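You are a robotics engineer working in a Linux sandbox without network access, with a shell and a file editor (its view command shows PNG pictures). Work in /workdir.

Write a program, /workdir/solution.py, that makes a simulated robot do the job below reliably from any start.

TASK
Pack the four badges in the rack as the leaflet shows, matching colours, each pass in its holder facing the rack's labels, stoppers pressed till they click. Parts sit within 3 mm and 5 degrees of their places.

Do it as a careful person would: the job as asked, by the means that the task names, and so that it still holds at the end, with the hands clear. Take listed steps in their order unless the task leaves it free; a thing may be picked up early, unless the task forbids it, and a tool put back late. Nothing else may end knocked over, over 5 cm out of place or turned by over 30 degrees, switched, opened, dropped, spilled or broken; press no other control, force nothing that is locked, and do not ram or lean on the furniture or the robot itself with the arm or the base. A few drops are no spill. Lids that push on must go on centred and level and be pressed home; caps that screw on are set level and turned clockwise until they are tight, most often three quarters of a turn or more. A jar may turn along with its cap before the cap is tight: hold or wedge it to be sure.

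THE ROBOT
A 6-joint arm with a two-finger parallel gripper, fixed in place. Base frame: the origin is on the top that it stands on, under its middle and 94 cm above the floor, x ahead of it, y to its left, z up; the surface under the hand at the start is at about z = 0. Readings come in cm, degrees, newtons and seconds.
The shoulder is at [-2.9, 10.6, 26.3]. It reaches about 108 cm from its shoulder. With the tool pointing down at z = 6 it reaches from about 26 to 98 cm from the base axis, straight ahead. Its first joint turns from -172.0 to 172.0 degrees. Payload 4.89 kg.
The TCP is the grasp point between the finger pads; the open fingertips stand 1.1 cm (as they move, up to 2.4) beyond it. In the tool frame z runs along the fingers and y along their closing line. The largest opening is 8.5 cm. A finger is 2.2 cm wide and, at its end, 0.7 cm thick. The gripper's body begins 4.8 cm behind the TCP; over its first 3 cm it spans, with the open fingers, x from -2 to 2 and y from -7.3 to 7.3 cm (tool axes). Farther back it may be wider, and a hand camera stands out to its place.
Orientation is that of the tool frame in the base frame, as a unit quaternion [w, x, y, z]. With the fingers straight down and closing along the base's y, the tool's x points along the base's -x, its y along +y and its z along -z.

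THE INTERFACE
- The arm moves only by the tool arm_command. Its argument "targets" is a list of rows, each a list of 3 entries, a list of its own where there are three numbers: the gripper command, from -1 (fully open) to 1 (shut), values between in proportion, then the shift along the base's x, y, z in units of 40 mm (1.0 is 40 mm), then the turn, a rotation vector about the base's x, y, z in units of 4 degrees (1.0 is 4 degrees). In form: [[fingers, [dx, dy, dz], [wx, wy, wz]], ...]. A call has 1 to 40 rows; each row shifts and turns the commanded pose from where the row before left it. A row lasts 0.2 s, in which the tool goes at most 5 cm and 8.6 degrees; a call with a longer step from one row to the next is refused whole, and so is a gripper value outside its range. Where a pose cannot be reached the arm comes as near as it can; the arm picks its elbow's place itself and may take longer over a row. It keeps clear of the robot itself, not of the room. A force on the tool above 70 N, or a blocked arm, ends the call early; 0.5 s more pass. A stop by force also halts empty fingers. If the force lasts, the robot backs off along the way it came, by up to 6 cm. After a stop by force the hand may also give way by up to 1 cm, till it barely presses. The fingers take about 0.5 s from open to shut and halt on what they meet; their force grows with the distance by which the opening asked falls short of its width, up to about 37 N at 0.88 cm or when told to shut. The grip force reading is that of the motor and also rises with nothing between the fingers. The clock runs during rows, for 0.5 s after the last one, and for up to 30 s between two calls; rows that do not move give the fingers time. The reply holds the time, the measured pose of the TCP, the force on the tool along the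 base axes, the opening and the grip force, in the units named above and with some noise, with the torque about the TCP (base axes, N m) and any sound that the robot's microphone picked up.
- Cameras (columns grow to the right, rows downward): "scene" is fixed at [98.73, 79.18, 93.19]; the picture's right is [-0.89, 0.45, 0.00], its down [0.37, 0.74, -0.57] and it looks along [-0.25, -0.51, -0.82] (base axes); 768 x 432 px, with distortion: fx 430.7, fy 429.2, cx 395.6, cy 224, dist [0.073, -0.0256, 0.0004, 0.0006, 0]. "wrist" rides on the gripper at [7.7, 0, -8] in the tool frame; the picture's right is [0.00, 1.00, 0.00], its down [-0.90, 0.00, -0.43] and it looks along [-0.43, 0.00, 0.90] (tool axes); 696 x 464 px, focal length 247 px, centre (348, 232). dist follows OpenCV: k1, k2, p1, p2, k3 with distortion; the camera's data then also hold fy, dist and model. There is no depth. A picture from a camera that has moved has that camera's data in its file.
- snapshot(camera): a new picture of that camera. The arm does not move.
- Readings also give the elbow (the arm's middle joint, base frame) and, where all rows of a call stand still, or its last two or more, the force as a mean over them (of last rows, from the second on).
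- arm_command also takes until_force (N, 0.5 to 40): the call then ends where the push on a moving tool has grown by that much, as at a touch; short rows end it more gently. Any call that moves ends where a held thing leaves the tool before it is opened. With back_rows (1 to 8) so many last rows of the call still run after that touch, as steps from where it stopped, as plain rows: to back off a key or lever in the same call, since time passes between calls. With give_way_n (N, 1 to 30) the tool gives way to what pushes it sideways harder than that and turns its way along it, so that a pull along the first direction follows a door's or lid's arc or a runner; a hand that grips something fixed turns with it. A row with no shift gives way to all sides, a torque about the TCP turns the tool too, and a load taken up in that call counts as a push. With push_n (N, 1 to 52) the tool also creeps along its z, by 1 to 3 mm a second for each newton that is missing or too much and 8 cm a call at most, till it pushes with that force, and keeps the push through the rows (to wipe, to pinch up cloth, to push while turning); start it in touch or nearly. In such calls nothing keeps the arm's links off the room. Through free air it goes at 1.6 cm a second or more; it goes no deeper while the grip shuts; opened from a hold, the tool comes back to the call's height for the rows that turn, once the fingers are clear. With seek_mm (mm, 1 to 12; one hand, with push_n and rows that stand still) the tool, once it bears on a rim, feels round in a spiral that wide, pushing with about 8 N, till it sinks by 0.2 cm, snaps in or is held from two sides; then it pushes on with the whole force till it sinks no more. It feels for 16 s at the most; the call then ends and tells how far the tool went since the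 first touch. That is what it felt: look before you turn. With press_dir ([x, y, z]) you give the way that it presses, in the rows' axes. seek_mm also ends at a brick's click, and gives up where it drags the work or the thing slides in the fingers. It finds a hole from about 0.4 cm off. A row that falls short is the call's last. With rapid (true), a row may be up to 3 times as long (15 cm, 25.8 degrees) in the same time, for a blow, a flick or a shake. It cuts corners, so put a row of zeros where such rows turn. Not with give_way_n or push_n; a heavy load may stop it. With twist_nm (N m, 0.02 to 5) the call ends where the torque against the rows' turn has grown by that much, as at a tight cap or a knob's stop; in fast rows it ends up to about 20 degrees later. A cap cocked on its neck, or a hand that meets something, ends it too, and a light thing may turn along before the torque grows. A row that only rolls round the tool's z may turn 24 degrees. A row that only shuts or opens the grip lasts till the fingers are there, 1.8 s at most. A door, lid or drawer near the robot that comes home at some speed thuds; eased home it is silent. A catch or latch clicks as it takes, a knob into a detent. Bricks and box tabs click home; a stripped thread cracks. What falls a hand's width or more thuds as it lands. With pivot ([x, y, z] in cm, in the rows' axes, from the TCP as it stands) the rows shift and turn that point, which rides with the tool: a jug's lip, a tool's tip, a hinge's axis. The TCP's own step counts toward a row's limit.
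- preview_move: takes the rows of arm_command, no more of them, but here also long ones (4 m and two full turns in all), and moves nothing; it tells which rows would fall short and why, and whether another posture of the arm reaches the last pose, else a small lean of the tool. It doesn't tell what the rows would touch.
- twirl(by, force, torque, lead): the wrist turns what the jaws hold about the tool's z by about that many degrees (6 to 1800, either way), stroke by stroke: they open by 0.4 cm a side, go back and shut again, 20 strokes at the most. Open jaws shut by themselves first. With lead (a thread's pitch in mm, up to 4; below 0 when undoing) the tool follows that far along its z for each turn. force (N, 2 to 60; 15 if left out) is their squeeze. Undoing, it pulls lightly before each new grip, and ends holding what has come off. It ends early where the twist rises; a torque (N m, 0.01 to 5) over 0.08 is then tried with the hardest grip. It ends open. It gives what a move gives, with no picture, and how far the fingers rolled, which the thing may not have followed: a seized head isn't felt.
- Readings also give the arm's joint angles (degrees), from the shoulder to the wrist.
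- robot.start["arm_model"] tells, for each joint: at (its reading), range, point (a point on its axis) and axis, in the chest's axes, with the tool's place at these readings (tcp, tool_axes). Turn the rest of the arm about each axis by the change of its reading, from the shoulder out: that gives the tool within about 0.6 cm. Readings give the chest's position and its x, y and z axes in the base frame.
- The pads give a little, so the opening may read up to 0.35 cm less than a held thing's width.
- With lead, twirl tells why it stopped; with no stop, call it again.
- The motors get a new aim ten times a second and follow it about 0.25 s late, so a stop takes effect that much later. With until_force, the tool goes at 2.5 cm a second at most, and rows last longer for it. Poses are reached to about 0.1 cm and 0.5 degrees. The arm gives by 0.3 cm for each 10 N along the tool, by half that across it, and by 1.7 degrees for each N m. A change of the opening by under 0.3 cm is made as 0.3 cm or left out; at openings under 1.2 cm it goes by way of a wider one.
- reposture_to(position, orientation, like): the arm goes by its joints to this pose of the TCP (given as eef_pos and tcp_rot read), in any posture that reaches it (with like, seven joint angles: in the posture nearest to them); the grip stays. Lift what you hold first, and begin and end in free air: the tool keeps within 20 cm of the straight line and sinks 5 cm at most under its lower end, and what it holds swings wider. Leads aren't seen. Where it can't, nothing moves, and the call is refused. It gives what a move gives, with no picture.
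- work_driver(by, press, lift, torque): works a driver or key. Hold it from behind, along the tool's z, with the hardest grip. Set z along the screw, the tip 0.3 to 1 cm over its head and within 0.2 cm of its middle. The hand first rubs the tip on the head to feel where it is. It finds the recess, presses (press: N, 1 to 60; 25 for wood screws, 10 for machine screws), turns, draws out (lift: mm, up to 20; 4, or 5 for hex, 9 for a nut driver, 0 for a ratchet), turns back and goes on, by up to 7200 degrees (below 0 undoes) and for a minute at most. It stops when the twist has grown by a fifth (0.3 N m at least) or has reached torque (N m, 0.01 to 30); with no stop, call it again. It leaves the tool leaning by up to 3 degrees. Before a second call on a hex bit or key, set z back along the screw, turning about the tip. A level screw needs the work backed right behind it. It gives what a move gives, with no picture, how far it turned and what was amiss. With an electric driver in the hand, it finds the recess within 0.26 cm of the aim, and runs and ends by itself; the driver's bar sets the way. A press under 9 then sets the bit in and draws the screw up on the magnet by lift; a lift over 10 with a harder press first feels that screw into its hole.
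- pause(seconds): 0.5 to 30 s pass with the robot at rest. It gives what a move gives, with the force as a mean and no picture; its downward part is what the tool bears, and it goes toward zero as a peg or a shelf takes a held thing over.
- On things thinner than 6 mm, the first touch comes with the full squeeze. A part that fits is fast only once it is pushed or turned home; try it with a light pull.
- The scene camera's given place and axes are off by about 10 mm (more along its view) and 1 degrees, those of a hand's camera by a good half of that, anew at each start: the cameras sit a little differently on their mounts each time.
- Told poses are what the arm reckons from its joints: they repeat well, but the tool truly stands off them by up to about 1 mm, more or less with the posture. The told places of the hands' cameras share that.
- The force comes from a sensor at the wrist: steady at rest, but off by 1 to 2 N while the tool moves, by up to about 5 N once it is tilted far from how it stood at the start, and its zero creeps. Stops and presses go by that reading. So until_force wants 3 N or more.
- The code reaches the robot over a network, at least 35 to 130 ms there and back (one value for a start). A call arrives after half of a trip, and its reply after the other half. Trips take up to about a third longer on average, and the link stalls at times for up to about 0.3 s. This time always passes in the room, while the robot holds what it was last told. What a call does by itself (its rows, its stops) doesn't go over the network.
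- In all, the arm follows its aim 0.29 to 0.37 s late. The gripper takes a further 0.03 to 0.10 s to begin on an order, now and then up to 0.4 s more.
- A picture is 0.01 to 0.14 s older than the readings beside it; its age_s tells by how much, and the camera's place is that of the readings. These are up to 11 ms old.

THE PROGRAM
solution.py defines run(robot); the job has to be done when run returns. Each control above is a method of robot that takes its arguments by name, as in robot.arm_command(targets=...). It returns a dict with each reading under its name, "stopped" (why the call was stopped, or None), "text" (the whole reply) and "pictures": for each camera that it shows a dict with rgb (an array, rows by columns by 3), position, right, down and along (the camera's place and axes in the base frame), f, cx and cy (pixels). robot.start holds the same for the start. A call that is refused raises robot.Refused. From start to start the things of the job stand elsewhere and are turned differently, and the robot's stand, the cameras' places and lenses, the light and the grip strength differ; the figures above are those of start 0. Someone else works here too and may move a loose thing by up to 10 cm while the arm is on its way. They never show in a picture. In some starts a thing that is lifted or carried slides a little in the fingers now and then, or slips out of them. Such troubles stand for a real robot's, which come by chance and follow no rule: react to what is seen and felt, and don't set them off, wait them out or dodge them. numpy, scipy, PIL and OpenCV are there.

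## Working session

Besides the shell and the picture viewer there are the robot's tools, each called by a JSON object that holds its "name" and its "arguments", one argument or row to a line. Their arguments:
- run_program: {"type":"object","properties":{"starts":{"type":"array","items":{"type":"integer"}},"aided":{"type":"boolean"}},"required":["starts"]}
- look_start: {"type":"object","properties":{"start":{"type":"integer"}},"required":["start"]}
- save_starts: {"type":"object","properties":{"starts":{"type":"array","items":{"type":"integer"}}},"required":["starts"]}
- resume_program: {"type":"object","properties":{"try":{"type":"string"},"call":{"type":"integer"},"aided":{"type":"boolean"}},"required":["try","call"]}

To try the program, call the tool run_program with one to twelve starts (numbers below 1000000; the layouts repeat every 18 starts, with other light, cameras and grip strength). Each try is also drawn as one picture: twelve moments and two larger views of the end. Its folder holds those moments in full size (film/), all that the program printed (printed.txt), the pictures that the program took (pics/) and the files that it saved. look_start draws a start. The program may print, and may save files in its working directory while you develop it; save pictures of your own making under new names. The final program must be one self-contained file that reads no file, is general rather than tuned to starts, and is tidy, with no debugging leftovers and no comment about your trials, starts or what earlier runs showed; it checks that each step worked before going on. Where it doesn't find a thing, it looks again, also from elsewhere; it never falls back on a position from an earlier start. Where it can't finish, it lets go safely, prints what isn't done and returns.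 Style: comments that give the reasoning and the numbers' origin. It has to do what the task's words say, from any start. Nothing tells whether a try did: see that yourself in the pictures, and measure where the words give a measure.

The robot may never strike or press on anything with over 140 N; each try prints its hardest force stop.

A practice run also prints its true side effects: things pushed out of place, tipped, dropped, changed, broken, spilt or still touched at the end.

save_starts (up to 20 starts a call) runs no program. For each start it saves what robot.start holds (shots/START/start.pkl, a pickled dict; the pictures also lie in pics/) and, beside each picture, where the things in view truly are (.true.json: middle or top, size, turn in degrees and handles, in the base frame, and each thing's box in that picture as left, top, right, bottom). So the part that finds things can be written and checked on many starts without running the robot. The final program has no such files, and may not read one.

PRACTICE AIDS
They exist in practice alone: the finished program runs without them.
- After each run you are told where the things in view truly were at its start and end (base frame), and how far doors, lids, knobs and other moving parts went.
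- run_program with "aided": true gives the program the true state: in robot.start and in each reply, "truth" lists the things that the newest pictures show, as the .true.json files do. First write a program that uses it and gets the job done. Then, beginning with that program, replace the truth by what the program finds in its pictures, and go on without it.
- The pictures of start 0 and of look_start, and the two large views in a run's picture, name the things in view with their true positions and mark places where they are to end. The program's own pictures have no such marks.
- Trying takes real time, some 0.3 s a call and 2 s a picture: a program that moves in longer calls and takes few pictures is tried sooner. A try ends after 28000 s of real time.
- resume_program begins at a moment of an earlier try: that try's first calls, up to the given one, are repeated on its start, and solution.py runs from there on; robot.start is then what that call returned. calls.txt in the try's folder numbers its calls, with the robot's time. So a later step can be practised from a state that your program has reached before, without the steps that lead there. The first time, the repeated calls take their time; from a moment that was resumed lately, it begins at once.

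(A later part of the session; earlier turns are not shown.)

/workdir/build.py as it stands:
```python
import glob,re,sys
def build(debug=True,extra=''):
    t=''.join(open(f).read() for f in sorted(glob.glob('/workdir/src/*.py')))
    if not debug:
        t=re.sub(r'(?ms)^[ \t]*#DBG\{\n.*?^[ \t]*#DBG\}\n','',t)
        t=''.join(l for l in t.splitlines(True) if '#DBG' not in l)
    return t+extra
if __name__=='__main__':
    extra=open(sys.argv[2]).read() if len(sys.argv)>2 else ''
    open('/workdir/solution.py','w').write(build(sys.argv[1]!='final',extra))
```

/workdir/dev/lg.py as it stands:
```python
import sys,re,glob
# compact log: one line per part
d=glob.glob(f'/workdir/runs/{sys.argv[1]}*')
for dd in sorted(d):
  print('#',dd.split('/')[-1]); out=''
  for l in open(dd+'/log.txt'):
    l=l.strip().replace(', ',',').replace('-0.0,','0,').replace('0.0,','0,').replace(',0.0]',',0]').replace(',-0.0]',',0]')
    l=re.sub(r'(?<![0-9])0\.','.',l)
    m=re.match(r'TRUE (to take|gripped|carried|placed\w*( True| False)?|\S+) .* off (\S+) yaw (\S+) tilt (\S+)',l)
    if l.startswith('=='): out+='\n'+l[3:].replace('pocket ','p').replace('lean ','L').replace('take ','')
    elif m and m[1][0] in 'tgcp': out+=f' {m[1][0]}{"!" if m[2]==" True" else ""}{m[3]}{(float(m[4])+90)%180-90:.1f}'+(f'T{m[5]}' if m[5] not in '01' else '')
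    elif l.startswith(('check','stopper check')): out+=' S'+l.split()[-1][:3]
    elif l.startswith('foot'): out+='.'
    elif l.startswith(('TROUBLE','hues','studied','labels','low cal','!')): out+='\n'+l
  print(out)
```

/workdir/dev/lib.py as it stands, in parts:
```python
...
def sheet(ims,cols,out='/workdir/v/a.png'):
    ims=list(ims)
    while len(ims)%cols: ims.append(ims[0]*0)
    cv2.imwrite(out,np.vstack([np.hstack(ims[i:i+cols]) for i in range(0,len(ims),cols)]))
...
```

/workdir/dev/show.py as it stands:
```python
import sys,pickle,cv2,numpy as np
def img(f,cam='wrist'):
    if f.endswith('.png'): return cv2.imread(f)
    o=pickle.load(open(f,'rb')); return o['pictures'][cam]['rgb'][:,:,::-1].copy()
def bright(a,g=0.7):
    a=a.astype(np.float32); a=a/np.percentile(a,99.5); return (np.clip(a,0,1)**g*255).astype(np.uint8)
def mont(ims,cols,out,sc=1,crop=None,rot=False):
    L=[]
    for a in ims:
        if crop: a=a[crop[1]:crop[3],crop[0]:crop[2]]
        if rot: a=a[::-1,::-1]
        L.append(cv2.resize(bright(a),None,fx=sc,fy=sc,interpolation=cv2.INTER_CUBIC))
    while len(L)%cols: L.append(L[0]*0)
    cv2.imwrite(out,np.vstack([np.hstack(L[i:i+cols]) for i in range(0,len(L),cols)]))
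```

{"name": "run_program", "arguments": {
  "starts": [180,182,184,187,175,177,201,207,194,185,196,199],
  "aided": true
}}

```text
start 180: the program ran to its end; ended at 850 s after 375 calls; force stops 0; side effects: none; picture: runs/057_start180/film.png
truly, at the start (base frame, cm): clear badge sleeve middle [78.4, -9.5, 6.8], turned 91.0 degrees; orange lanyard bundle middle [62.5, 59.5, 6.2], turned 97.0 degrees; visitor pass middle [71.5, 48.5, 5.3], turned 87.0 degrees; clear badge sleeve middle [78.1, 1.1, 6.8], turned 91.0 degrees; black lanyard bundle middle [70.9, 60.4, 6.2], turned 97.0 degrees; staff pass middle [65.5, 48.8, 5.3], turned 87.0 degrees; clear badge sleeve middle [70.8, -9.7, 6.8], turned 91.0 degrees; blue lanyard bundle middle [61.4, 69.0, 6.2], turned 97.0 degrees; contractor pass middle [71.1, 40.9, 5.3], turned 87.0 degrees; clear badge sleeve middle [70.5, 0.9, 6.8], turned 91.0 degrees; green lanyard bundle middle [69.8, 70.0, 6.2], turned 97.0 degrees; press pass middle [65.3, 41.2, 5.3], turned 87.0 degrees; sleeve stopper middle [58.9, 48.8, 0.9], turned -118.0 degrees; sleeve stopper middle [52.9, 3.4, 0.9], turned 103.0 degrees; sleeve stopper middle [60.2, 23.7, 0.9], turned -83.0 degrees; sleeve stopper middle [70.1, 18.6, 0.9], turned 31.0 degrees
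truly, at the end (base frame, cm): clear badge sleeve middle [80.1, 14.4, 7.0], turned 90.0 degrees; orange lanyard bundle middle [80.1, 14.3, 6.7], turned 90.0 degrees; clear badge sleeve middle [80.1, 24.8, 7.0], turned 90.0 degrees; black lanyard bundle middle [80.2, 24.7, 6.7], turned 90.0 degrees; clear badge sleeve middle [80.1, 35.2, 7.0], turned 90.0 degrees; blue lanyard bundle middle [80.1, 35.1, 6.7], turned 90.0 degrees; clear badge sleeve middle [80.1, 45.6, 7.0], turned 90.0 degrees; green lanyard bundle middle [80.1, 45.6, 6.7], turned 90.0 degrees; sleeve stopper middle [80.1, 14.4, 13.1], turned -90.0 degrees; sleeve stopper middle [80.1, 24.8, 13.1], turned 90.0 degrees; sleeve stopper middle [80.1, 35.2, 13.1], turned -90.0 degrees; sleeve stopper middle [80.1, 45.6, 13.1], turned 90.0 degrees; badge packing rack middle [80.1, 30.0, 2.0], turned 90.0 degrees; pass stand middle [68.4, 44.9, 1.6], turned 87.0 degrees
All four badges are packed.

start 182: the program ran to its end; ended at 891 s after 396 calls; force stops 0; side effects: none; picture: runs/057_start182/film.png
truly, at the start (base frame, cm): clear badge sleeve middle [103.5, 6.9, 6.8], turned 115.0 degrees; orange lanyard bundle middle [52.4, 59.2, 6.2], turned 155.0 degrees; visitor pass middle [59.7, 40.2, 5.3], turned 136.0 degrees; clear badge sleeve middle [99.0, 16.5, 6.8], turned 115.0 degrees; black lanyard bundle middle [56.0, 66.7, 6.2], turned 155.0 degrees; staff pass middle [55.5, 35.9, 5.3], turned 136.0 degrees; clear badge sleeve middle [96.7, 3.7, 6.8], turned 115.0 degrees; blue lanyard bundle middle [43.7, 63.3, 6.2], turned 155.0 degrees; contractor pass middle [65.1, 34.9, 5.3], turned 136.0 degrees; clear badge sleeve middle [92.2, 13.3, 6.8], turned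 115.0 degrees; green lanyard bundle middle [47.3, 70.9, 6.2], turned 155.0 degrees; press pass middle [61.1, 30.8, 5.3], turned 136.0 degrees; sleeve stopper middle [73.4, 12.1, 0.9], turned -94.0 degrees; sleeve stopper middle [79.2, 2.3, 0.9], turned 41.0 degrees; sleeve stopper middle [68.9, 25.9, 0.9], turned -173.0 degrees; sleeve stopper middle [60.9, 17.9, 0.9], turned -20.0 degrees
truly, at the end (base frame, cm): clear badge sleeve middle [63.3, 50.0, 7.0], turned 135.0 degrees; orange lanyard bundle middle [85.5, 27.9, 6.7], turned 135.0 degrees; clear badge sleeve middle [70.7, 42.7, 7.0], turned 135.0 degrees; black lanyard bundle middle [78.0, 35.4, 6.7], turned 135.0 degrees; staff pass middle [78.0, 35.4, 6.2], turned 135.0 degrees; clear badge sleeve middle [78.1, 35.3, 7.0], turned 135.0 degrees; blue lanyard bundle middle [70.8, 42.5, 6.7], turned 135.0 degrees; contractor pass middle [70.7, 42.5, 6.2], turned 135.0 degrees; clear badge sleeve middle [85.4, 27.9, 7.0], turned 135.0 degrees; green lanyard bundle middle [63.4, 50.0, 6.7], turned 135.0 degrees; press pass middle [63.4, 50.0, 6.2], turned 135.0 degrees; sleeve stopper middle [85.4, 27.9, 13.1], turned -45.0 degrees; sleeve stopper middle [70.7, 42.7, 13.1], turned 135.0 degrees; sleeve stopper middle [78.1, 35.3, 13.1], turned 135.0 degrees; sleeve stopper middle [63.3, 50.0, 13.1], turned -45.0 degrees; badge packing rack middle [74.3, 39.0, 2.0], turned 135.0 degrees
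All four badges are packed.

start 184: the program ran to its end; ended at 925 s after 419 calls; force stops 0; side effects: none; picture: runs/057_start184/film.png
truly, at the start (base frame, cm): clear badge sleeve middle [92.2, -14.4, 6.8], turned 157.0 degrees; orange lanyard bundle middle [15.7, -40.4, 6.2], turned 166.0 degrees; visitor pass middle [27.7, -32.0, 5.3], turned -180.0 degrees; clear badge sleeve middle [82.4, -10.2, 6.8], turned 157.0 degrees; black lanyard bundle middle [17.8, -32.2, 6.2], turned 166.0 degrees; staff pass middle [27.7, -38.0, 5.3], turned -180.0 degrees; clear badge sleeve middle [89.2, -21.4, 6.8], turned 157.0 degrees; blue lanyard bundle middle [6.4, -38.0, 6.2], turned 166.0 degrees; contractor pass middle [35.3, -32.0, 5.3], turned -180.0 degrees; clear badge sleeve middle [79.4, -17.2, 6.8], turned 157.0 degrees; green lanyard bundle middle [8.5, -29.8, 6.2], turned 166.0 degrees; press pass middle [35.3, -37.8, 5.3], turned -180.0 degrees; sleeve stopper middle [59.7, -36.2, 0.9], turned -20.0 degrees; sleeve stopper middle [85.1, -37.8, 0.9], turned 131.0 degrees; sleeve stopper middle [72.6, -34.6, 0.9], turned 36.0 degrees; sleeve stopper middle [48.8, -32.9, 0.9], turned -12.0 degrees
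truly, at the end (base frame, cm): clear badge sleeve middle [29.4, -19.9, 7.0], turned 180.0 degrees; orange lanyard bundle middle [60.6, -20.0, 6.7], turned -180.0 degrees; clear badge sleeve middle [50.3, -19.9, 7.0], turned 180.0 degrees; black lanyard bundle middle [50.3, -19.9, 6.7], turned 180.0 degrees; clear badge sleeve middle [39.9, -19.9, 7.0], turned 180.0 degrees; blue lanyard bundle middle [39.9, -19.9, 6.7], turned 180.0 degrees; clear badge sleeve middle [60.7, -19.9, 7.0], turned -180.0 degrees; green lanyard bundle middle [29.4, -19.9, 6.7], turned 180.0 degrees; sleeve stopper middle [50.3, -19.9, 13.1], turned 0.0 degrees; sleeve stopper middle [39.9, -19.9, 13.1], turned 180.0 degrees; sleeve stopper middle [60.7, -19.9, 13.1], turned 0.0 degrees; sleeve stopper middle [29.4, -19.9, 13.1], turned 0.0 degrees; badge packing rack middle [45.0, -19.9, 2.0], turned -180.0 degrees; pass stand middle [31.5, -34.9, 1.6], turned -180.0 degrees; badge leaflet middle [47.3, -57.0, 13.3], turned 179.0 degrees
Setback: the grip read 0.0 cm
Setback: a part slipped out of the fingers
All four badges are packed.

start 187: the program ran to its end; ended at 937 s after 416 calls; force stops 0; side effects: none; picture: runs/057_start187/film.png
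truly, at the start (base frame, cm): clear badge sleeve middle [100.0, 10.1, 6.8], turned 121.0 degrees; orange lanyard bundle middle [52.5, 66.6, 6.2], turned 130.0 degrees; visitor pass middle [47.7, 46.7, 5.3], turned 149.0 degrees; clear badge sleeve middle [94.5, 19.2, 6.8], turned 121.0 degrees; black lanyard bundle middle [59.0, 71.9, 6.2], turned 130.0 degrees; staff pass middle [44.6, 41.5, 5.3], turned 149.0 degrees; clear badge sleeve middle [93.5, 6.2, 6.8], turned 121.0 degrees; blue lanyard bundle middle [46.4, 74.0, 6.2], turned 130.0 degrees; contractor pass middle [54.2, 42.8, 5.3], turned 149.0 degrees; clear badge sleeve middle [88.0, 15.3, 6.8], turned 121.0 degrees; green lanyard bundle middle [52.8, 79.3, 6.2], turned 130.0 degrees; press pass middle [51.3, 37.9, 5.3], turned 149.0 degrees; sleeve stopper middle [67.7, 22.2, 0.9], turned 81.0 degrees; sleeve stopper middle [63.7, 31.2, 0.9], turned -84.0 degrees; sleeve stopper middle [78.9, 22.5, 0.9], turned -120.0 degrees; sleeve stopper middle [98.4, 42.3, 0.9], turned 50.0 degrees
truly, at the end (base frame, cm): clear badge sleeve middle [63.3, 57.1, 7.0], turned 135.0 degrees; orange lanyard bundle middle [85.5, 34.9, 6.7], turned 135.0 degrees; visitor pass middle [85.4, 35.0, 6.2], turned 135.0 degrees; clear badge sleeve middle [70.7, 49.7, 7.0], turned 135.0 degrees; black lanyard bundle middle [78.0, 42.3, 6.7], turned 135.0 degrees; clear badge sleeve middle [78.0, 42.4, 7.0], turned 135.0 degrees; blue lanyard bundle middle [70.7, 49.7, 6.7], turned 135.0 degrees; contractor pass middle [70.7, 49.7, 6.2], turned 135.0 degrees; clear badge sleeve middle [85.4, 35.0, 7.0], turned 135.0 degrees; green lanyard bundle middle [63.3, 57.0, 6.7], turned 135.0 degrees; sleeve stopper middle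 [78.0, 42.4, 13.1], turned 135.0 degrees; sleeve stopper middle [85.4, 35.0, 13.1], turned -45.0 degrees; sleeve stopper middle [70.7, 49.7, 13.1], turned -45.0 degrees; sleeve stopper middle [63.3, 57.1, 13.1], turned -45.0 degrees; badge packing rack middle [74.3, 46.0, 2.0], turned 135.0 degrees; pass stand middle [49.4, 42.2, 1.6], turned 149.0 degrees
All four badges are packed.

start 175: the program ran to its end; ended at 957 s after 419 calls; force stops 0; side effects: none; picture: runs/057_start175/film.png
truly, at the start (base frame, cm): clear badge sleeve middle [70.5, -12.7, 6.8], turned 74.0 degrees; orange lanyard bundle middle [74.8, 60.3, 6.2], turned 82.0 degrees; visitor pass middle [77.1, 40.5, 5.3], turned 72.0 degrees; clear badge sleeve middle [73.4, -2.5, 6.8], turned 74.0 degrees; black lanyard bundle middle [83.1, 59.1, 6.2], turned 82.0 degrees; staff pass middle [71.3, 42.3, 5.3], turned 72.0 degrees; clear badge sleeve middle [63.2, -10.7, 6.8], turned 74.0 degrees; blue lanyard bundle middle [76.1, 69.8, 6.2], turned 82.0 degrees; contractor pass middle [74.8, 33.3, 5.3], turned 72.0 degrees; clear badge sleeve middle [66.1, -0.5, 6.8], turned 74.0 degrees; green lanyard bundle middle [84.4, 68.6, 6.2], turned 82.0 degrees; press pass middle [69.3, 35.0, 5.3], turned 72.0 degrees; sleeve stopper middle [59.2, 39.7, 0.9], turned 4.0 degrees; sleeve stopper middle [94.6, -5.3, 0.9], turned -93.0 degrees; sleeve stopper middle [72.7, 20.3, 0.9], turned 13.0 degrees; sleeve stopper middle [60.1, 10.9, 0.9], turned -90.0 degrees
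truly, at the end (base frame, cm): clear badge sleeve middle [85.1, 14.4, 7.0], turned 90.0 degrees; orange lanyard bundle middle [85.1, 14.4, 6.7], turned 90.0 degrees; visitor pass middle [85.1, 14.4, 6.2], turned 90.0 degrees; clear badge sleeve middle [85.1, 45.6, 7.0], turned 91.0 degrees; black lanyard bundle middle [85.0, 24.8, 6.7], turned 90.0 degrees; staff pass middle [85.0, 24.8, 6.2], turned 90.0 degrees; clear badge sleeve middle [85.2, 35.2, 7.0], turned 90.0 degrees; blue lanyard bundle middle [85.1, 35.2, 6.7], turned 90.0 degrees; contractor pass middle [85.1, 35.3, 6.2], turned 91.0 degrees; clear badge sleeve middle [85.2, 24.8, 7.0], turned 90.0 degrees; green lanyard bundle middle [85.1, 45.6, 6.7], turned 90.0 degrees; press pass middle [85.1, 45.6, 6.2], turned 90.0 degrees; sleeve stopper middle [85.2, 24.8, 13.1], turned -90.0 degrees; sleeve stopper middle [85.1, 14.4, 13.1], turned -90.0 degrees; sleeve stopper middle [85.1, 45.6, 13.1], turned 90.0 degrees; sleeve stopper middle [85.2, 35.2, 13.1], turned -90.0 degrees
Setback: a part slipped out of the fingers
All four badges are packed.

start 177: the program ran to its end; ended at 824 s after 374 calls; force stops 0; side effects: none; picture: runs/057_start177/film.png
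truly, at the start (base frame, cm): clear badge sleeve middle [62.8, -23.4, 6.8], turned 70.0 degrees; orange lanyard bundle middle [66.1, 52.3, 6.2], turned 73.0 degrees; visitor pass middle [59.2, 38.7, 5.3], turned 77.0 degrees; clear badge sleeve middle [66.5, -13.4, 6.8], turned 70.0 degrees; black lanyard bundle middle [74.1, 49.8, 6.2], turned 73.0 degrees; staff pass middle [53.3, 40.1, 5.3], turned 77.0 degrees; clear badge sleeve middle [55.7, -20.7, 6.8], turned 70.0 degrees; blue lanyard bundle middle [69.0, 61.4, 6.2], turned 73.0 degrees; contractor pass middle [57.4, 31.3, 5.3], turned 77.0 degrees; clear badge sleeve middle [59.4, -10.8, 6.8], turned 70.0 degrees; green lanyard bundle middle [77.0, 58.9, 6.2], turned 73.0 degrees; press pass middle [51.8, 32.6, 5.3], turned 77.0 degrees; sleeve stopper middle [89.5, -4.6, 0.9], turned 176.0 degrees; sleeve stopper middle [49.9, 16.7, 0.9], turned 101.0 degrees; sleeve stopper middle [64.1, 19.0, 0.9], turned -180.0 degrees; sleeve stopper middle [64.7, 2.4, 0.9], turned -159.0 degrees
truly, at the end (base frame, cm): clear badge sleeve middle [75.1, 25.2, 7.0], turned 90.0 degrees; orange lanyard bundle middle [75.1, 4.2, 6.7], turned 91.0 degrees; clear badge sleeve middle [75.1, 4.3, 7.0], turned 90.0 degrees; black lanyard bundle middle [75.1, 14.9, 6.7], turned 90.0 degrees; clear badge sleeve middle [75.0, 35.7, 7.0], turned 90.0 degrees; blue lanyard bundle middle [75.1, 25.2, 6.7], turned 90.0 degrees; clear badge sleeve middle [75.0, 14.8, 7.0], turned 90.0 degrees; green lanyard bundle middle [74.9, 35.6, 6.7], turned 90.0 degrees; sleeve stopper middle [75.1, 4.3, 13.1], turned -90.0 degrees; sleeve stopper middle [75.0, 14.8, 13.1], turned 90.0 degrees; sleeve stopper middle [75.0, 35.7, 13.1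], turned -90.0 degrees; sleeve stopper middle [75.1, 25.2, 13.1], turned -90.0 degrees; badge packing rack middle [75.1, 20.0, 2.0], turned 90.0 degrees; pass stand middle [55.5, 35.7, 1.6], turned 77.0 degrees
All four badges are packed.

start 201: the program ran to its end; ended at 938 s after 432 calls; force stops 0; side effects: none; picture: runs/057_start201/film.png
truly, at the start (base frame, cm): clear badge sleeve middle [68.7, -61.6, 6.8], turned 106.0 degrees; orange lanyard bundle middle [64.1, 8.4, 6.2], turned 91.0 degrees; visitor pass middle [65.6, -2.4, 5.3], turned 87.0 degrees; clear badge sleeve middle [65.8, -51.4, 6.8], turned 106.0 degrees; black lanyard bundle middle [72.5, 8.6, 6.2], turned 91.0 degrees; staff pass middle [59.6, -2.1, 5.3], turned 87.0 degrees; clear badge sleeve middle [61.4, -63.7, 6.8], turned 106.0 degrees; blue lanyard bundle middle [63.8, 18.0, 6.2], turned 91.0 degrees; contractor pass middle [65.2, -10.0, 5.3], turned 87.0 degrees; clear badge sleeve middle [58.4, -53.5, 6.8], turned 106.0 degrees; green lanyard bundle middle [72.2, 18.2, 6.2], turned 91.0 degrees; press pass middle [59.5, -9.7, 5.3], turned 87.0 degrees; sleeve stopper middle [64.0, -33.9, 0.9], turned 0.0 degrees; sleeve stopper middle [50.5, -12.5, 0.9], turned -29.0 degrees; sleeve stopper middle [52.1, -21.5, 0.9], turned -59.0 degrees; sleeve stopper middle [83.4, -66.8, 0.9], turned -179.0 degrees
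truly, at the end (base frame, cm): clear badge sleeve middle [75.1, -4.4, 7.0], turned 90.0 degrees; orange lanyard bundle middle [75.1, -35.7, 6.7], turned 90.0 degrees; visitor pass middle [75.2, -35.7, 6.2], turned 90.0 degrees; clear badge sleeve middle [75.1, -25.3, 7.0], turned 90.0 degrees; black lanyard bundle middle [75.2, -25.3, 6.7], turned 90.0 degrees; staff pass middle [75.1, -25.4, 6.2], turned 91.0 degrees; clear badge sleeve middle [75.1, -14.8, 7.0], turned 90.0 degrees; blue lanyard bundle middle [75.0, -14.8, 6.7], turned 90.0 degrees; contractor pass middle [75.0, -14.9, 6.2], turned 90.0 degrees; clear badge sleeve middle [75.1, -35.7, 7.0], turned 90.0 degrees; green lanyard bundle middle [75.0, -4.4, 6.7], turned 90.0 degrees; press pass middle [75.0, -4.4, 6.2], turned 90.0 degrees; sleeve stopper middle [75.1, -35.7, 13.1], turned 90.0 degrees; sleeve stopper middle [75.1, -14.8, 13.1], turned -90.0 degrees; sleeve stopper middle [75.1, -25.3, 13.1], turned -90.0 degrees; sleeve stopper middle [75.1, -4.4, 13.1], turned -90.0 degrees
All four badges are packed.

start 207: the program ran to its end; ended at 1069 s after 470 calls; force stops 0; side effects: none; picture: runs/057_start207/film.png
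truly, at the start (base frame, cm): clear badge sleeve middle [58.1, -57.8, 6.8], turned 64.0 degrees; orange lanyard bundle middle [100.7, -2.1, 6.2], turned 63.0 degrees; visitor pass middle [87.0, -4.7, 5.3], turned 35.0 degrees; clear badge sleeve middle [62.8, -48.3, 6.8], turned 64.0 degrees; black lanyard bundle middle [108.2, -5.9, 6.2], turned 63.0 degrees; staff pass middle [83.5, 0.3, 5.3], turned 35.0 degrees; clear badge sleeve middle [51.3, -54.4, 6.8], turned 64.0 degrees; blue lanyard bundle middle [105.0, 6.5, 6.2], turned 63.0 degrees; contractor pass middle [80.7, -9.0, 5.3], turned 35.0 degrees; clear badge sleeve middle [56.0, -44.9, 6.8], turned 64.0 degrees; green lanyard bundle middle [112.5, 2.7, 6.2], turned 63.0 degrees; press pass middle [77.4, -4.3, 5.3], turned 35.0 degrees; sleeve stopper middle [75.6, 2.6, 0.9], turned -151.0 degrees; sleeve stopper middle [55.4, -22.2, 0.9], turned -83.0 degrees; sleeve stopper middle [47.0, -30.6, 0.9], turned -162.0 degrees; sleeve stopper middle [60.1, -10.1, 0.9], turned -22.0 degrees
truly, at the end (base frame, cm): clear badge sleeve middle [70.4, -35.8, 7.0], turned 45.0 degrees; orange lanyard bundle middle [70.5, -35.7, 6.7], turned 45.0 degrees; clear badge sleeve middle [77.7, -28.5, 7.0], turned 45.0 degrees; black lanyard bundle middle [77.7, -28.5, 6.7], turned 45.0 degrees; staff pass middle [77.8, -28.4, 6.2], turned 45.0 degrees; clear badge sleeve middle [85.1, -21.2, 7.0], turned 45.0 degrees; blue lanyard bundle middle [85.0, -21.3, 6.7], turned 45.0 degrees; contractor pass middle [85.0, -21.3, 6.2], turned 45.0 degrees; clear badge sleeve middle [92.4, -13.8, 7.0], turned 45.0 degrees; green lanyard bundle middle [92.4, -13.9, 6.7], turned 45.0 degrees; press pass middle [92.4,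 -13.9, 6.2], turned 45.0 degrees; sleeve stopper middle [70.4, -35.8, 13.1], turned -135.0 degrees; sleeve stopper middle [77.7, -28.5, 13.1], turned -135.0 degrees; sleeve stopper middle [85.1, -21.2, 13.1], turned -135.0 degrees; sleeve stopper middle [92.4, -13.8, 13.1], turned 45.0 degrees; badge packing rack middle [81.4, -24.8, 2.0], turned 45.0 degrees
Setback: a part slipped out of the fingers
Setback: a part slipped out of the fingers
All four badges are packed.

start 194: the program ran to its end; ended at 966 s after 429 calls; force stops 0; side effects: none; picture: runs/057_start194/film.png
truly, at the start (base frame, cm): clear badge sleeve middle [93.0, 7.1, 6.8], turned 134.0 degrees; orange lanyard bundle middle [28.3, 48.5, 6.2], turned 98.0 degrees; visitor pass middle [49.6, 38.0, 5.3], turned 120.0 degrees; clear badge sleeve middle [85.6, 14.7, 6.8], turned 134.0 degrees; black lanyard bundle middle [36.6, 49.6, 6.2], turned 98.0 degrees; staff pass middle [44.5, 34.9, 5.3], turned 120.0 degrees; clear badge sleeve middle [87.5, 1.8, 6.8], turned 134.0 degrees; blue lanyard bundle middle [26.9, 58.0, 6.2], turned 98.0 degrees; contractor pass middle [53.5, 31.4, 5.3], turned 120.0 degrees; clear badge sleeve middle [80.1, 9.4, 6.8], turned 134.0 degrees; green lanyard bundle middle [35.2, 59.2, 6.2], turned 98.0 degrees; press pass middle [48.5, 28.5, 5.3], turned 120.0 degrees; sleeve stopper middle [102.3, 19.9, 0.9], turned 169.0 degrees; sleeve stopper middle [71.5, 18.6, 0.9], turned 174.0 degrees; sleeve stopper middle [65.0, 26.4, 0.9], turned 132.0 degrees; sleeve stopper middle [74.2, 0.1, 0.9], turned -38.0 degrees
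truly, at the end (base frame, cm): clear badge sleeve middle [56.3, 50.0, 7.0], turned 135.0 degrees; orange lanyard bundle middle [78.2, 28.1, 6.7], turned 135.0 degrees; visitor pass middle [78.2, 28.1, 6.2], turned 135.0 degrees; clear badge sleeve middle [71.0, 35.3, 7.0], turned 135.0 degrees; black lanyard bundle middle [71.0, 35.2, 6.7], turned 135.0 degrees; staff pass middle [71.0, 35.2, 6.2], turned 135.0 degrees; clear badge sleeve middle [63.6, 42.7, 7.0], turned 135.0 degrees; blue lanyard bundle middle [63.6, 42.6, 6.7], turned 135.0 degrees; contractor pass middle [63.6, 42.5, 6.2], turned 135.0 degrees; clear badge sleeve middle [78.3, 28.0, 7.0], turned 135.0 degrees; green lanyard bundle middle [56.2, 50.0, 6.7], turned 135.0 degrees; press pass middle [56.3, 50.0, 6.2], turned 135.0 degrees; sleeve stopper middle [56.3, 50.0, 13.1], turned -45.0 degrees; sleeve stopper middle [71.0, 35.3, 13.1], turned 135.0 degrees; sleeve stopper middle [78.3, 28.0, 13.1], turned 135.0 degrees; sleeve stopper middle [63.6, 42.7, 13.1], turned -45.0 degrees
Setback: a part slipped out of the fingers
All four badges are packed.

start 185: the program ran to its end; ended at 948 s after 425 calls; force stops 0; side effects: none; picture: runs/057_start185/film.png
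truly, at the start (base frame, cm): clear badge sleeve middle [64.8, -58.4, 6.8], turned 70.0 degrees; orange lanyard bundle middle [98.3, 4.7, 6.2], turned 74.0 degrees; visitor pass middle [89.8, -3.8, 5.3], turned 64.0 degrees; clear badge sleeve middle [68.4, -48.5, 6.8], turned 70.0 degrees; black lanyard bundle middle [106.4, 2.4, 6.2], turned 74.0 degrees; staff pass middle [84.4, -1.2, 5.3], turned 64.0 degrees; clear badge sleeve middle [57.6, -55.8, 6.8], turned 70.0 degrees; blue lanyard bundle middle [100.9, 13.9, 6.2], turned 74.0 degrees; contractor pass middle [86.5, -10.7, 5.3], turned 64.0 degrees; clear badge sleeve middle [61.2, -45.9, 6.8], turned 70.0 degrees; green lanyard bundle middle [109.0, 11.7, 6.2], turned 74.0 degrees; press pass middle [81.3, -8.2, 5.3], turned 64.0 degrees; sleeve stopper middle [59.8, -17.9, 0.9], turned 83.0 degrees; sleeve stopper middle [44.9, -31.2, 0.9], turned 59.0 degrees; sleeve stopper middle [77.0, 1.1, 0.9], turned -122.0 degrees; sleeve stopper middle [72.6, -15.7, 0.9], turned -175.0 degrees
truly, at the end (base frame, cm): clear badge sleeve middle [99.5, -13.8, 7.0], turned -135.0 degrees; orange lanyard bundle middle [77.4, -35.9, 6.7], turned 45.0 degrees; visitor pass middle [77.4, -35.9, 6.2], turned 45.0 degrees; clear badge sleeve middle [92.2, -21.2, 7.0], turned 45.0 degrees; black lanyard bundle middle [84.8, -28.4, 6.7], turned 45.0 degrees; staff pass middle [84.9, -28.4, 6.2], turned 45.0 degrees; clear badge sleeve middle [77.4, -35.9, 7.0], turned 45.0 degrees; blue lanyard bundle middle [92.1, -21.1, 6.7], turned 45.0 degrees; contractor pass middle [92.2, -21.1, 6.2], turned 45.0 degrees; clear badge sleeve middle [84.8, -28.5, 7.0], turned 45.0 degrees; green lanyard bundle middle [99.4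, -13.9, 6.7], turned 45.0 degrees; press pass middle [99.4, -13.9, 6.2], turned 45.0 degrees; sleeve stopper middle [92.2, -21.2, 13.1], turned 45.0 degrees; sleeve stopper middle [77.4, -35.9, 13.1], turned 45.0 degrees; sleeve stopper middle [84.8, -28.5, 13.1], turned -135.0 degrees; sleeve stopper middle [99.5, -13.8, 13.1], turned -135.0 degrees
All four badges are packed.

start 196: the program ran to its end; ended at 920 s after 405 calls; force stops 0; side effects: none; picture: runs/057_start196/film.png
truly, at the start (base frame, cm): clear badge sleeve middle [82.6, -22.5, 6.8], turned 77.0 degrees; orange lanyard bundle middle [77.3, 51.2, 6.2], turned 86.0 degrees; visitor pass middle [72.6, 32.3, 5.3], turned 93.0 degrees; clear badge sleeve middle [85.0, -12.2, 6.8], turned 77.0 degrees; black lanyard bundle middle [85.7, 50.7, 6.2], turned 86.0 degrees; staff pass middle [66.6, 32.0, 5.3], turned 93.0 degrees; clear badge sleeve middle [75.2, -20.7, 6.8], turned 77.0 degrees; blue lanyard bundle middle [77.9, 60.8, 6.2], turned 86.0 degrees; contractor pass middle [72.9, 24.7, 5.3], turned 93.0 degrees; clear badge sleeve middle [77.6, -10.4, 6.8], turned 77.0 degrees; green lanyard bundle middle [86.3, 60.3, 6.2], turned 86.0 degrees; press pass middle [67.2, 24.5, 5.3], turned 93.0 degrees; sleeve stopper middle [64.4, 13.0, 0.9], turned 30.0 degrees; sleeve stopper middle [66.0, -3.0, 0.9], turned 90.0 degrees; sleeve stopper middle [64.2, -17.9, 0.9], turned 159.0 degrees; sleeve stopper middle [74.8, 10.7, 0.9], turned -170.0 degrees
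truly, at the end (base frame, cm): clear badge sleeve middle [85.1, 14.7, 7.0], turned 90.0 degrees; orange lanyard bundle middle [85.2, 4.2, 6.7], turned 90.0 degrees; visitor pass middle [85.2, 4.3, 6.2], turned 90.0 degrees; clear badge sleeve middle [85.2, 4.3, 7.0], turned 90.0 degrees; black lanyard bundle middle [85.1, 14.7, 6.7], turned 90.0 degrees; staff pass middle [85.2, 14.7, 6.2], turned 90.0 degrees; clear badge sleeve middle [85.2, 35.6, 7.0], turned 90.0 degrees; blue lanyard bundle middle [85.2, 25.2, 6.7], turned 90.0 degrees; contractor pass middle [85.2, 25.3, 6.2], turned 90.0 degrees; clear badge sleeve middle [85.2, 25.1, 7.0], turned 90.0 degrees; green lanyard bundle middle [85.2, 35.5, 6.7], turned 90.0 degrees; press pass middle [85.1, 35.6, 6.2], turned 90.0 degrees; sleeve stopper middle [85.2, 35.6, 13.1], turned 90.0 degrees; sleeve stopper middle [85.1, 14.7, 13.1], turned 90.0 degrees; sleeve stopper middle [85.2, 4.3, 13.1], turned -90.0 degrees; sleeve stopper middle [85.2, 25.1, 13.1], turned -90.0 degrees
All four badges are packed.

start 199: the program ran to its end; ended at 911 s after 404 calls; force stops 0; side effects: none; picture: runs/057_start199/film.png
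truly, at the start (base frame, cm): clear badge sleeve middle [69.7, -20.5, 6.8], turned 64.0 degrees; orange lanyard bundle middle [82.3, 47.5, 6.2], turned 96.0 degrees; visitor pass middle [65.9, 25.2, 5.3], turned 89.0 degrees; clear badge sleeve middle [74.4, -11.0, 6.8], turned 64.0 degrees; black lanyard bundle middle [90.6, 48.5, 6.2], turned 96.0 degrees; staff pass middle [59.9, 25.3, 5.3], turned 89.0 degrees; clear badge sleeve middle [62.9, -17.1, 6.8], turned 64.0 degrees; blue lanyard bundle middle [81.2, 57.1, 6.2], turned 96.0 degrees; contractor pass middle [65.7, 17.6, 5.3], turned 89.0 degrees; clear badge sleeve middle [67.6, -7.6, 6.8], turned 64.0 degrees; green lanyard bundle middle [89.5, 58.0, 6.2], turned 96.0 degrees; press pass middle [60.0, 17.7, 5.3], turned 89.0 degrees; sleeve stopper middle [77.1, 16.9, 0.9], turned -115.0 degrees; sleeve stopper middle [95.2, 7.3, 0.9], turned -112.0 degrees; sleeve stopper middle [63.7, 5.3, 0.9], turned -82.0 degrees; sleeve stopper middle [74.9, 5.2, 0.9], turned 33.0 degrees
truly, at the end (base frame, cm): clear badge sleeve middle [85.1, 14.8, 7.0], turned 90.0 degrees; orange lanyard bundle middle [85.2, 4.4, 6.7], turned 90.0 degrees; visitor pass middle [85.2, 4.5, 6.2], turned 90.0 degrees; clear badge sleeve middle [85.1, 4.4, 7.0], turned 90.0 degrees; black lanyard bundle middle [85.1, 14.9, 6.7], turned 90.0 degrees; staff pass middle [85.1, 14.8, 6.2], turned 90.0 degrees; clear badge sleeve middle [85.1, 35.6, 7.0], turned 90.0 degrees; blue lanyard bundle middle [85.1, 25.3, 6.7], turned 90.0 degrees; contractor pass middle [85.1, 25.3, 6.2], turned 90.0 degrees; clear badge sleeve middle [85.1, 25.2, 7.0], turned 90.0 degrees; green lanyard bundle middle [85.1, 35.6, 6.7], turned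 90.0 degrees; press pass middle [85.1, 35.5, 6.2], turned 90.0 degrees; sleeve stopper middle [85.1, 4.4, 13.1], turned -90.0 degrees; sleeve stopper middle [85.1, 25.2, 13.1], turned -90.0 degrees; sleeve stopper middle [85.1, 14.8, 13.1], turned -90.0 degrees; sleeve stopper middle [85.1, 35.6, 13.1], turned 90.0 degrees
All four badges are packed.
```

```bash
cd /workdir/dev; python r15.py 057; cd ..; for s in 184 175 207 194 187 201; do python dev/lg.py 057_start$s | grep -E -B1 -A1 "^!|^#|drag|fetch" | grep -v "^--\|^labels\|! slid \[\|! truth\|tracked 0" | cut -c1-210; done
```

```text
12 mean [[0.016, -0.015], [0.009, -0.008]] sd [[0.088, 0.057], [0.095, 0.059]]
# 057_start184

pass (-3.8,-3.0) ('black',0) p1 L.0 S1.0 t[.01,-.15,.02]-0.1T2 g[.01,-.02,.02]0.0
! hand 583.7 27.0 [.08,-.07,-.59] tilt 0 [17.3,25.8] w .08 c[.08,-.07,-.59]-0.5 S.98............. p[.09,-.04,.02]-0.1
pass (3.8,-3.0) ('green',0) p3 L.0 S1.0 t[0,.06,.02]0.1T2 g[0,-.04,.02]0.5 c[0,-.02,-.04]-0.1 S.83............. p[.01,-.04,.02]0.0
stopper [48.85,-32.79,168.06] p0 L.0 S.91 t[.03,.09,.05]0.0
! setback the grip read .0 cm
stopper [72.61,-34.41,36.38] p0 L.0 S.93 t[-.08,-.04,.05]-0.5 g[-.08,-.03,.05]0.4 c[.02,-.07,.04]0.1 S.85.. p![.1,-.06,.05]-0.2
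stopper [85.03,-37.56,131.03] p2 L.0 S1.0 t[-.07,.09,.05]-0.1 g[0,.05,.05]0.0
! lost [85.13,-37.68,9.18] []
! tracked 6 .66 [85.07,-37.62,.9] z [.01,0,1.0] y [-.75,-.66,.01] t[-.08,.03,0]-0.1
! tracked 10 .69 [85.09,-37.61,.86] z [.01,.01,1.0] y [-.75,-.66,.01] t[-.07,.05,.04]0.0
! setback a part slipped out of the fingers
stopper [85.09,-37.61,131.03] p2 L.0 S.67 t[0,.06,.05]0.0 g[0,.05,.05]-0.3 c[-.03,.04,-.04]0.0 S.92.. p![-.06,.08,.05]-0.1
# 057_start175

sleeve (5.3,-3.8) (None,0) p3 L15.0 S1.0 t[.05,.01,0]-0.4 g[.05,.06,0]-0.4
! hand 239.8 27.0 [.01,-.02,-.29] tilt 0 [14.5,26.2] w 2.09 c[.01,-.02,-.29]0.1 S.95... p[-.03,-.02,0]0.8
studied bundle [79.53,64.4,81.96] .84 3
slide bundle [-4.53,3.93,-30.0] [-5.8,4.2] L.0 S.98
bundle (4.8,-4.2) ('green',180) p3 L20.0 S1.0 t[-.05,0,0]0.1 g[-.05,.06,0]0.0 c[-.1,.18,-.03]0.3 S.96... p[-.03,-.12,0]-0.1
slide bundle [5.86,-1.23,29.25] [-5.8,4.2] L.0 S.97
studied pass [73.16,37.78,72.91] .78 2
pass (3.8,3.0) ('black',180) p1 L.0 S.99 t[.04,-.12,.02]-0.6T2 g[.01,-.04,.02]0.6
! lost [71.44,42.32,16.58] []
! setback a part slipped out of the fingers
pass (3.8,3.0) ('black',180) p1 L.0 S.96 t[.02,-.04,.02]0.5 g[.02,-.05,.02]0.4 c[.03,0,-.24]0.0 S.97............. p[0,-.05,.02]-0.1
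# 057_start207

sleeve (5.3,-3.8) (None,0) p1 L.0 S.99 t[-.03,-.04,0]0.0 g[-.03,-.05,0]0.1 c[.05,-.03,.03]-0.4 S1.0
! hand 194.8 17.0 [.03,-.01,-.65] tilt 0 [5.2,16.9] w 2.08... p[-.06,-.05,0]-0.2
sleeve (-5.3,-3.8) (None,0) p0 L.0 S.95 t[-.02,0,0]0.1 g[-.02,.06,0]0.4 c[-.01,.03,-.01]-0.3 S.94
! hand 238.6 17.0 [.01,.02,-.51] tilt 0 [5.5,17.1] w 2.08... p[-.01,-.05,0]-0.1
studied bundle [106.55,.24,63.44] .87 2
bundle (-4.8,4.2) ('orange',180) p0 L35.0 S.87 t[-.1,.01,0]-0.3 g[-.14,.15,0]-0.4
! lost [100.03,-3.47,22.08] []
! tracked 5 .34 [99.89,-1.89,5.65] z [.18,-.05,.98] y [.87,-.45,-.19] t[-.07,.74,.71]-0.2
! tracked 15 .29 [100.62,-2.05,6.46] z [-.02,-.01,1.0] y [.9,-.44,.01] t[.11,.14,-.26]-1.2
! tracked 10 .33 [100.55,-1.92,6.48] z [-.03,-.01,1.0] y [-.9,.44,-.03] t[-.19,-.25,-.29]-1.2
! setback a part slipped out of the fingers
stray bundle askew 0 p0 L30.0 g[.14,.14,-.28]0.0 c[.11,.17,-.28]-0.4 S.93... p[.24,-.03,0]0.0
slide bundle [2.74,11.68,-45.0] [-3.83,4.2] L25.0 S.98
bundle (-4.8,-4.2) ('black',180) p1 L.0 S.97 t[-.02,-.01,0]0.2 g[.02,.2,0]0.1
! lost [94.18,2.31,18.31] []
! setback a part slipped out of the fingers
bundle (-4.8,-4.2) ('black',180) p1 L.0 S.99 t[0,-.08,0]0.0 g[-.06,.11,0]0.2 c[-.05,.18,-.01]0.0 S.96... p[-.02,.03,0]-0.1
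slide bundle [6.2,-10.05,44.29] [-3.83,4.2] L25.0 S1.0
studied pass [82.16,-4.49,35.49] .8 2
pass (3.8,3.0) ('black',180) p1 L.0 S1.0 t[.02,-.19,.02]-0.1T2 g[0,-.01,.02]-0.1
! hand 811.9 27.0 [.02,-.03,-.58] tilt 0 [17.3,25.9] w .08 c[.02,-.03,-.58]-0.2 S.9............. p[-.08,-.05,.02]-0.2
pass (3.8,-3.0) ('orange',180) p0 L.0 S.97 t[-.08,-.15,.02]-0.3T2 g[-.02,-.04,.02]-0.5
! hand 869.8 27.0 [-.02,.02,-.41] tilt 0 [17.6,26.1] w .08 c[-.02,.02,-.41]0.0 S.92............. p[-.02,.03,.02]0.7
stopper [59.99,-10.18,157.61] p3 L.0 S.67 t[.03,0,.05]0.1 g[.03,.01,.05]0.0 c[.07,-.01,-.26]-0.4 S.91....
! gauge .48.. p![.01,.02,.05]-0.2
stopper [47.04,-30.67,18.03] p2 L.0 S.98 t[-.08,-.04,.05]-0.2 g[-.08,-.02,.05]-0.3 c[-.03,-.07,.07]0.1 S.99.. p![.02,-.1,.05]-0.3
# 057_start194

sleeve (5.3,-3.8) (None,0) p1 L.0 S.99 t[-.11,.08,0]-0.3 g[-.11,.09,0]-0.4
! hand 140.7 26.0 [-.09,.06,-.34] tilt 0 [14.4,26.1] w 2.09 c[-.09,.06,-.34]0.0 S.98... p[-.12,.03,0]0.1
sleeve (-5.3,3.8) (None,0) p2 L.0 S.97 t[-.05,.09,0]-0.1 g[.02,.11,0]0.2 c[-.08,.03,0]0.2 S1.0.... p[-.07,.03,0]-0.1
bundle (4.8,-4.2) ('green',180) p3 L.0 S.96 t[.06,.07,0]-0.3 g[.07,.24,0]0.5
! lost [35.21,59.21,20.4] [('green lanyar',[35.1,58.5,7.0],16)]
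! tracked 6 .4 [34.89,58.54,7.03] z [-.01,-.28,.96] y [.99,.16,.06] t[.08,.2,-.02]-1.2T16
! tracked 10 .39 [34.89,58.53,7.03] z [-.01,-.28,.96] y [.99,.15,.06] t[.07,.2,-.02]-0.5T16
! setback a part slipped out of the fingers
stray bundle askew 0 p3 L.0 g[.07,.23,-.02]-0.6T16 c[0,.13,-.12]-0.1 S1.0... p[.11,-.01,0]-0.1
stopper [74.14,.33,141.63] p2 L.0 S.71 t[-.04,.08,.05]0.0 g[-.04,.1,.05]0.1 c[-.09,.02,-.01]0.0 S.83.. p![-.12,-.05,.05]-0.1
fetch stopper [102.25,20.06,168.86] to [67.18,22.1,-56.14] [3.2,.69,-150.0] L35.0 S.96 t[-.06,-.02,.05]0.2 g[-.45,-1.19,.05]30.0.
stopper [65.81,21.75,153.57] p3 L.0 S.81 t[0,.05,.05]0.5 g[0,.07,.05]0.3 c[-.11,-.04,-.01]0.2 S.98.. p![-.19,-.07,.05]-0.1
# 057_start187

slide sleeve [.78,1.84,15.0] [-5.3,5.2] L.0 S.99
sleeve (-5.3,-3.8) (None,0) p3 L20.0 S.9 t[.12,-.03,0]-0.4 g[.05,.01,0]0.6 c[.05,-.01,-.01]0.2 S1.0... p[.05,.04,0]0.1
slide sleeve [-1.2,-1.48,-14.48] [-5.3,5.2] L.0 S1.0
studied bundle [52.76,72.89,129.65] .84 2
bundle (4.8,-4.2) ('green',180) p3 L25.0 S.91 t[-.1,-.15,0]0.4 g[-.11,.05,0]0.5 c[-.11,.21,-.01]0.0 S.54 S1.0
! studied rack [0,.06,.04] 2 c[-.15,.14,-.03]0.3... p[.15,-.03,0]0.0
studied pass [49.51,42.23,149.54] .85 2
stopper [79.01,22.48,59.54] p2 L.0 S1.0 t[0,.13,.05]0.4 g[.05,.05,.05]0.5 c[.07,-.02,-.03]0.0 S.98.. p![.02,.01,.05]0.0
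fetch stopper [98.51,42.3,50.02] to [77.23,26.22,-39.98] [-3.34,-.36,-165.0] L35.0 S.69 t[-.03,.13,.05]-0.1 g[-.11,.68,.05]15.7.
stopper [77.52,26.75,155.6] p3 L.0 S1.0 t[.16,-.04,.05]0.3 g[.15,-.06,.05]0.0 c[.1,-.02,.04]0.1 S.9.. p![.11,.02,.05]0.0
# 057_start201

stopper [50.53,-12.55,150.98] p2 L.0 S.98 t[.07,-.01,.05]0.0 g[.07,.02,.05]-0.1 c[.01,.03,.04]-0.2 S1.0.. p![.06,0,.05]0.1
drag stopper [83.52,-66.77,.7] L40.0 S.78 t[.01,-.12,.05]0.5
drag stopper [82.95,-66.42,2.55] L40.0 S.68 t[.07,-.1,.05]-0.3
drag stopper [82.47,-66.09,2.57] L40.0 S.68 t[.02,-.1,.05]-0.5
drag stopper [82.01,-65.75,2.89] L40.0 S.69 t[.08,-.03,.05]0.3
fetch stopper [81.63,-65.23,5.8] to [63.08,-36.05,95.8] [-3.34,.78,-30.0] L40.0 S1.0 t[.04,-.02,.05]0.3 g[.61,-1.46,.05]-29.6.
stopper [64.45,-35.33,66.21] p3 L.0 S1.0 t[.06,0,.05]-0.2 g[.06,0,.05]-0.3 c[.07,.02,-.04]-0.6 S.89.. p![.06,-.02,.05]-0.1
```

```bash
cd /workdir; grep -n -B26 -A12 "setback the grip read" runs/057_start184/log.txt | grep -v "lag\|stopper?" | cut -c1-200; grep -A3 "== take stopper" runs/057_start184/log.txt | grep "==" 
```

```text
757-look 67 placed pass [29.4, -19.79, 20.25]
758-TRUE placed False press pass off [0.01, -0.04, 0.02] yaw 0.0 tilt 0 [1.9, 10.5]
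759-== take stopper [48.85, -32.79, 168.06] pocket 0 lean 0.0
760-  cmd 2  682.5 [29.42, -19.81, 20.26] F [-0.2, 0.7, -0.3] [-0.11, -0.07, 0.01] w 4.0 0.0  
762-  cmd 11  685.4 [48.86, -32.72, 7.07] F [-0.7, 0.7, 0.4] [-0.11, -0.12, 0.04] w 4.0 0.2  
764-look 68 hover [48.84, -32.67, 7.07]
765-stopper check [0.0, 0.03, -0.06] 0.91
766-TRUE to take sleeve stopper off [0.03, 0.09, 0.05] yaw -0.0 tilt 0 [0.0, 1.7]
767-  cmd 2  686.9 [48.87, -32.82, 6.66] F [-0.5, 0.6, 0.3] [-0.1, -0.1, 0.05] w 4.0 0.0  
769-  cmd 13 {'until_force': 5} 690.1 [48.89, -32.84, 3.11] F [-0.2, 0.3, 0.4] [-0.04, -0.06, 0.04] w 4.0 0.1  
771-  cmd 2  691.4 [48.9, -32.84, 3.11] F [-0.1, 0.5, 0.4] [-0.07, -0.04, 0.04] w 0.0 29.1  
773-  cmd 2  692.9 [48.9, -32.84, 3.1] F [-0.2, 0.3, 0.2] [-0.04, -0.05, 0.04] w 4.0 0.1  
775-  cmd 3  694.1 [48.92, -32.85, 7.12] F [-0.7, 0.1, 0.1] [0.0, -0.13, 0.02] w 4.0 0.1  
777-  cmd 8  696.5 [50.85, -31.58, 26.39] F [-0.1, 1.0, 0.1] [-0.15, -0.06, 0.02] w 4.0 0.1  
779-look 69 hover [50.85, -31.53, 26.38]
782:! setback the grip read 0.0 cm
783-look 70 setback [50.85, -31.54, 26.37]
784-! truth []
785-== take stopper [72.61, -34.41, 36.38] pocket 0 lean 0.0
786-  cmd 2  698.4 [50.84, -31.58, 26.38] F [0.0, 0.6, 0.2] [-0.09, -0.03, 0.02] w 4.0 0.0  
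788-  cmd 11  701.3 [72.61, -34.42, 7.11] F [-0.5, 0.5, 0.2] [-0.09, -0.09, 0.04] w 4.0 0.0  
790-look 71 hover [72.57, -34.39, 7.11]
791-stopper check [-0.04, -0.1, 0.15] 0.93
792-TRUE to take sleeve stopper off [-0.08, -0.04, 0.05] yaw 179.5 tilt 0 [0.0, 1.7]
793-  cmd 2  702.7 [72.63, -34.53, 6.63] F [-0.6, 0.4, 0.4] [-0.08, -0.1, 0.04] w 4.0 0.1  
== take stopper [48.85, -32.79, 168.06] pocket 0 lean 0.0
== take stopper [72.61, -34.41, 36.38] pocket 0 lean 0.0
== take stopper [59.76, -36.09, 159.83] pocket 1 lean 0.0
== take stopper [85.03, -37.56, 131.03] pocket 2 lean 0.0
== take stopper [85.09, -37.61, 131.03] pocket 2 lean 0.0
== take stopper [51.0, -28.26, 165.27] pocket 3 lean 0.0
```

```bash
cd /workdir; ls -d runs/0{38,39,40,44,52,53,55,56,57}* | wc -l; grep -H "^TROUBLE" runs/0{38,39,40,44,52,53,55,56,57}*/log.txt | cut -c1-150; echo; for f in runs/0{38,39,40,44,52,53,55,56,57}*/log.txt; do awk -v f=$f '/^== take|^== stand|^== fetch/{k=$3" "$4} /^! lost/{l=$0} /^! setback a part slipped/{print substr(f,6,12),k,substr(l,1,130)}' $f; done | grep -i " pass"
```

```text
81
runs/038_start79/log.txt:TROUBLE the part would not go in
runs/038_start85/log.txt:TROUBLE the part would not go in
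runs/040_start103/log.txt:TROUBLE the arm fell short of its aim
runs/044_start103/log.txt:TROUBLE a bundle has fallen where it can't be found or gripped
runs/044_start114/log.txt:TROUBLE too many tries at one part
runs/052_start128/log.txt:TROUBLE a pass has fallen where it can't be found or gripped
runs/052_start130/log.txt:TROUBLE too many tries at one part
runs/053_start133/log.txt:TROUBLE test over
runs/053_start134/log.txt:TROUBLE test over
runs/053_start135/log.txt:TROUBLE too many tries at one part
runs/053_start136/log.txt:TROUBLE test over
runs/053_start137/log.txt:TROUBLE test over
runs/053_start138/log.txt:TROUBLE test over
runs/053_start148/log.txt:TROUBLE test over
runs/055_start165/log.txt:TROUBLE too many tries at one part

038_start79/ pass (3.8, ! lost [47.64, 46.89, 15.44] []
038_start79/ stray pass ! lost [47.44, 46.49, 17.88] []
040_start103 pass (-3.8, ! lost [68.8, 34.43, 17.79] []
040_start107 pass (-3.8, ! lost [63.33, 35.27, 16.16] []
052_start128 pass (3.8, ! lost [69.93, 36.55, 24.81] [('staff pass', [61.9, 37.7, 5.2], 9)]
053_start133 pass (3.8, ! lost [55.09, 43.96, 23.3] []
053_start133 pass (-3.8, ! lost [57.59, 45.16, 23.73] [('staff pass', [57.2, 40.7, 3.6], 105)]
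053_start133 pass (3.8, ! lost [80.96, 38.97, 26.6] [('staff pass', [57.0, 39.9, 2.8], 100), ('press pass', [61.4, 35.9, 0.0], 90)]
053_start133 pass (-3.8, ! lost [63.56, 47.05, 24.28] [('visitor pass', [65.2, 47.2, 0.7], 90), ('staff pass', [57.1, 40.0, 2.5], 99), ('press pass', [61.4
053_start134 pass (-3.8, ! lost [80.67, 32.47, 24.84] []
053_start134 pass (3.8, ! lost [76.78, 27.43, 23.42] [('press pass', [74.6, 31.1, 5.2], 15)]
053_start134 pass (3.8, ! lost [82.25, 19.08, 24.23] [('staff pass', [73.1, 40.1, 2.4], 99)]
053_start136 pass (3.8, ! lost [72.91, 23.1, 25.13] []
053_start136 pass (-3.8, ! lost [65.15, 30.11, 22.82] [('staff pass', [72.4, 29.6, 0.7], 84)]
053_start136 pass (3.8, ! lost [74.94, 18.33, 24.73] [('staff pass', [72.4, 29.6, 0.7], 84)]
053_start136 pass (-3.8, ! lost [72.5, 29.04, 24.08] [('visitor pass', [72.0, 21.8, 0.0], 90), ('staff pass', [71.9, 30.9, 0.0], 90)]
053_start137 pass (-3.8, ! lost [78.28, -31.29, 23.27] []
053_start137 pass (3.8, ! lost [76.09, -36.5, 23.9] []
053_start137 pass (3.8, ! lost [79.92, -33.96, 22.98] []
053_start138 pass (-3.8, ! lost [33.91, 58.97, 25.08] []
053_start138 pass (-3.8, ! lost [34.07, 52.59, 23.85] [('press pass', [33.6, 46.4, 0.8], 96)]
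053_start138 pass (3.8, ! lost [29.79, 53.69, 23.54] [('contractor p', [27.7, 54.8, 6.2], 13), ('press pass', [33.6, 46.4, 0.8], 96)]
053_start138 pass (3.8, ! lost [38.76, 40.97, 26.14] [('staff pass', [31.6, 67.3, 0.0], 90), ('contractor p', [27.7, 54.8, 6.2], 13), ('press pass', [33.6
053_start148 pass (-3.8, ! lost [45.41, -29.79, 24.93] [('orange lanya', [55.1, -22.9, 4.9], 23)]
053_start148 pass (3.8, ! lost [38.16, -26.09, 24.03] [('orange lanya', [55.1, -22.9, 4.9], 23), ('visitor pass', [56.4, -29.9, 0.0], 90)]
053_start148 pass (-3.8, ! lost [37.2, -33.3, 22.98] [('orange lanya', [55.1, -22.9, 4.9], 23), ('visitor pass', [56.4, -29.9, 0.0], 90)]
053_start148 pass (3.8, ! lost [32.51, -28.94, 25.46] [('orange lanya', [55.1, -22.9, 4.9], 23), ('visitor pass', [56.4, -29.9, 0.0], 90), ('staff pass', 
055_start144 pass (-3.8, ! lost [71.21, 40.88, 16.91] []
055_start158 pass (3.8, ! lost [44.49, 35.05, 18.26] [('staff pass', [43.8, 35.9, 5.3], 62)]
057_start175 pass (3.8, ! lost [71.44, 42.32, 16.58] []
```

```bash
cd /workdir/dev; python - <<'E'
from lib import *
ims=[cv2.resize(bright(cv2.imread(f'/workdir/shots/{s}/pics/000_scene.png')),(512,288)) for s in range(18)]
sheet(ims,3)
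E
```

```text
(no output)
```

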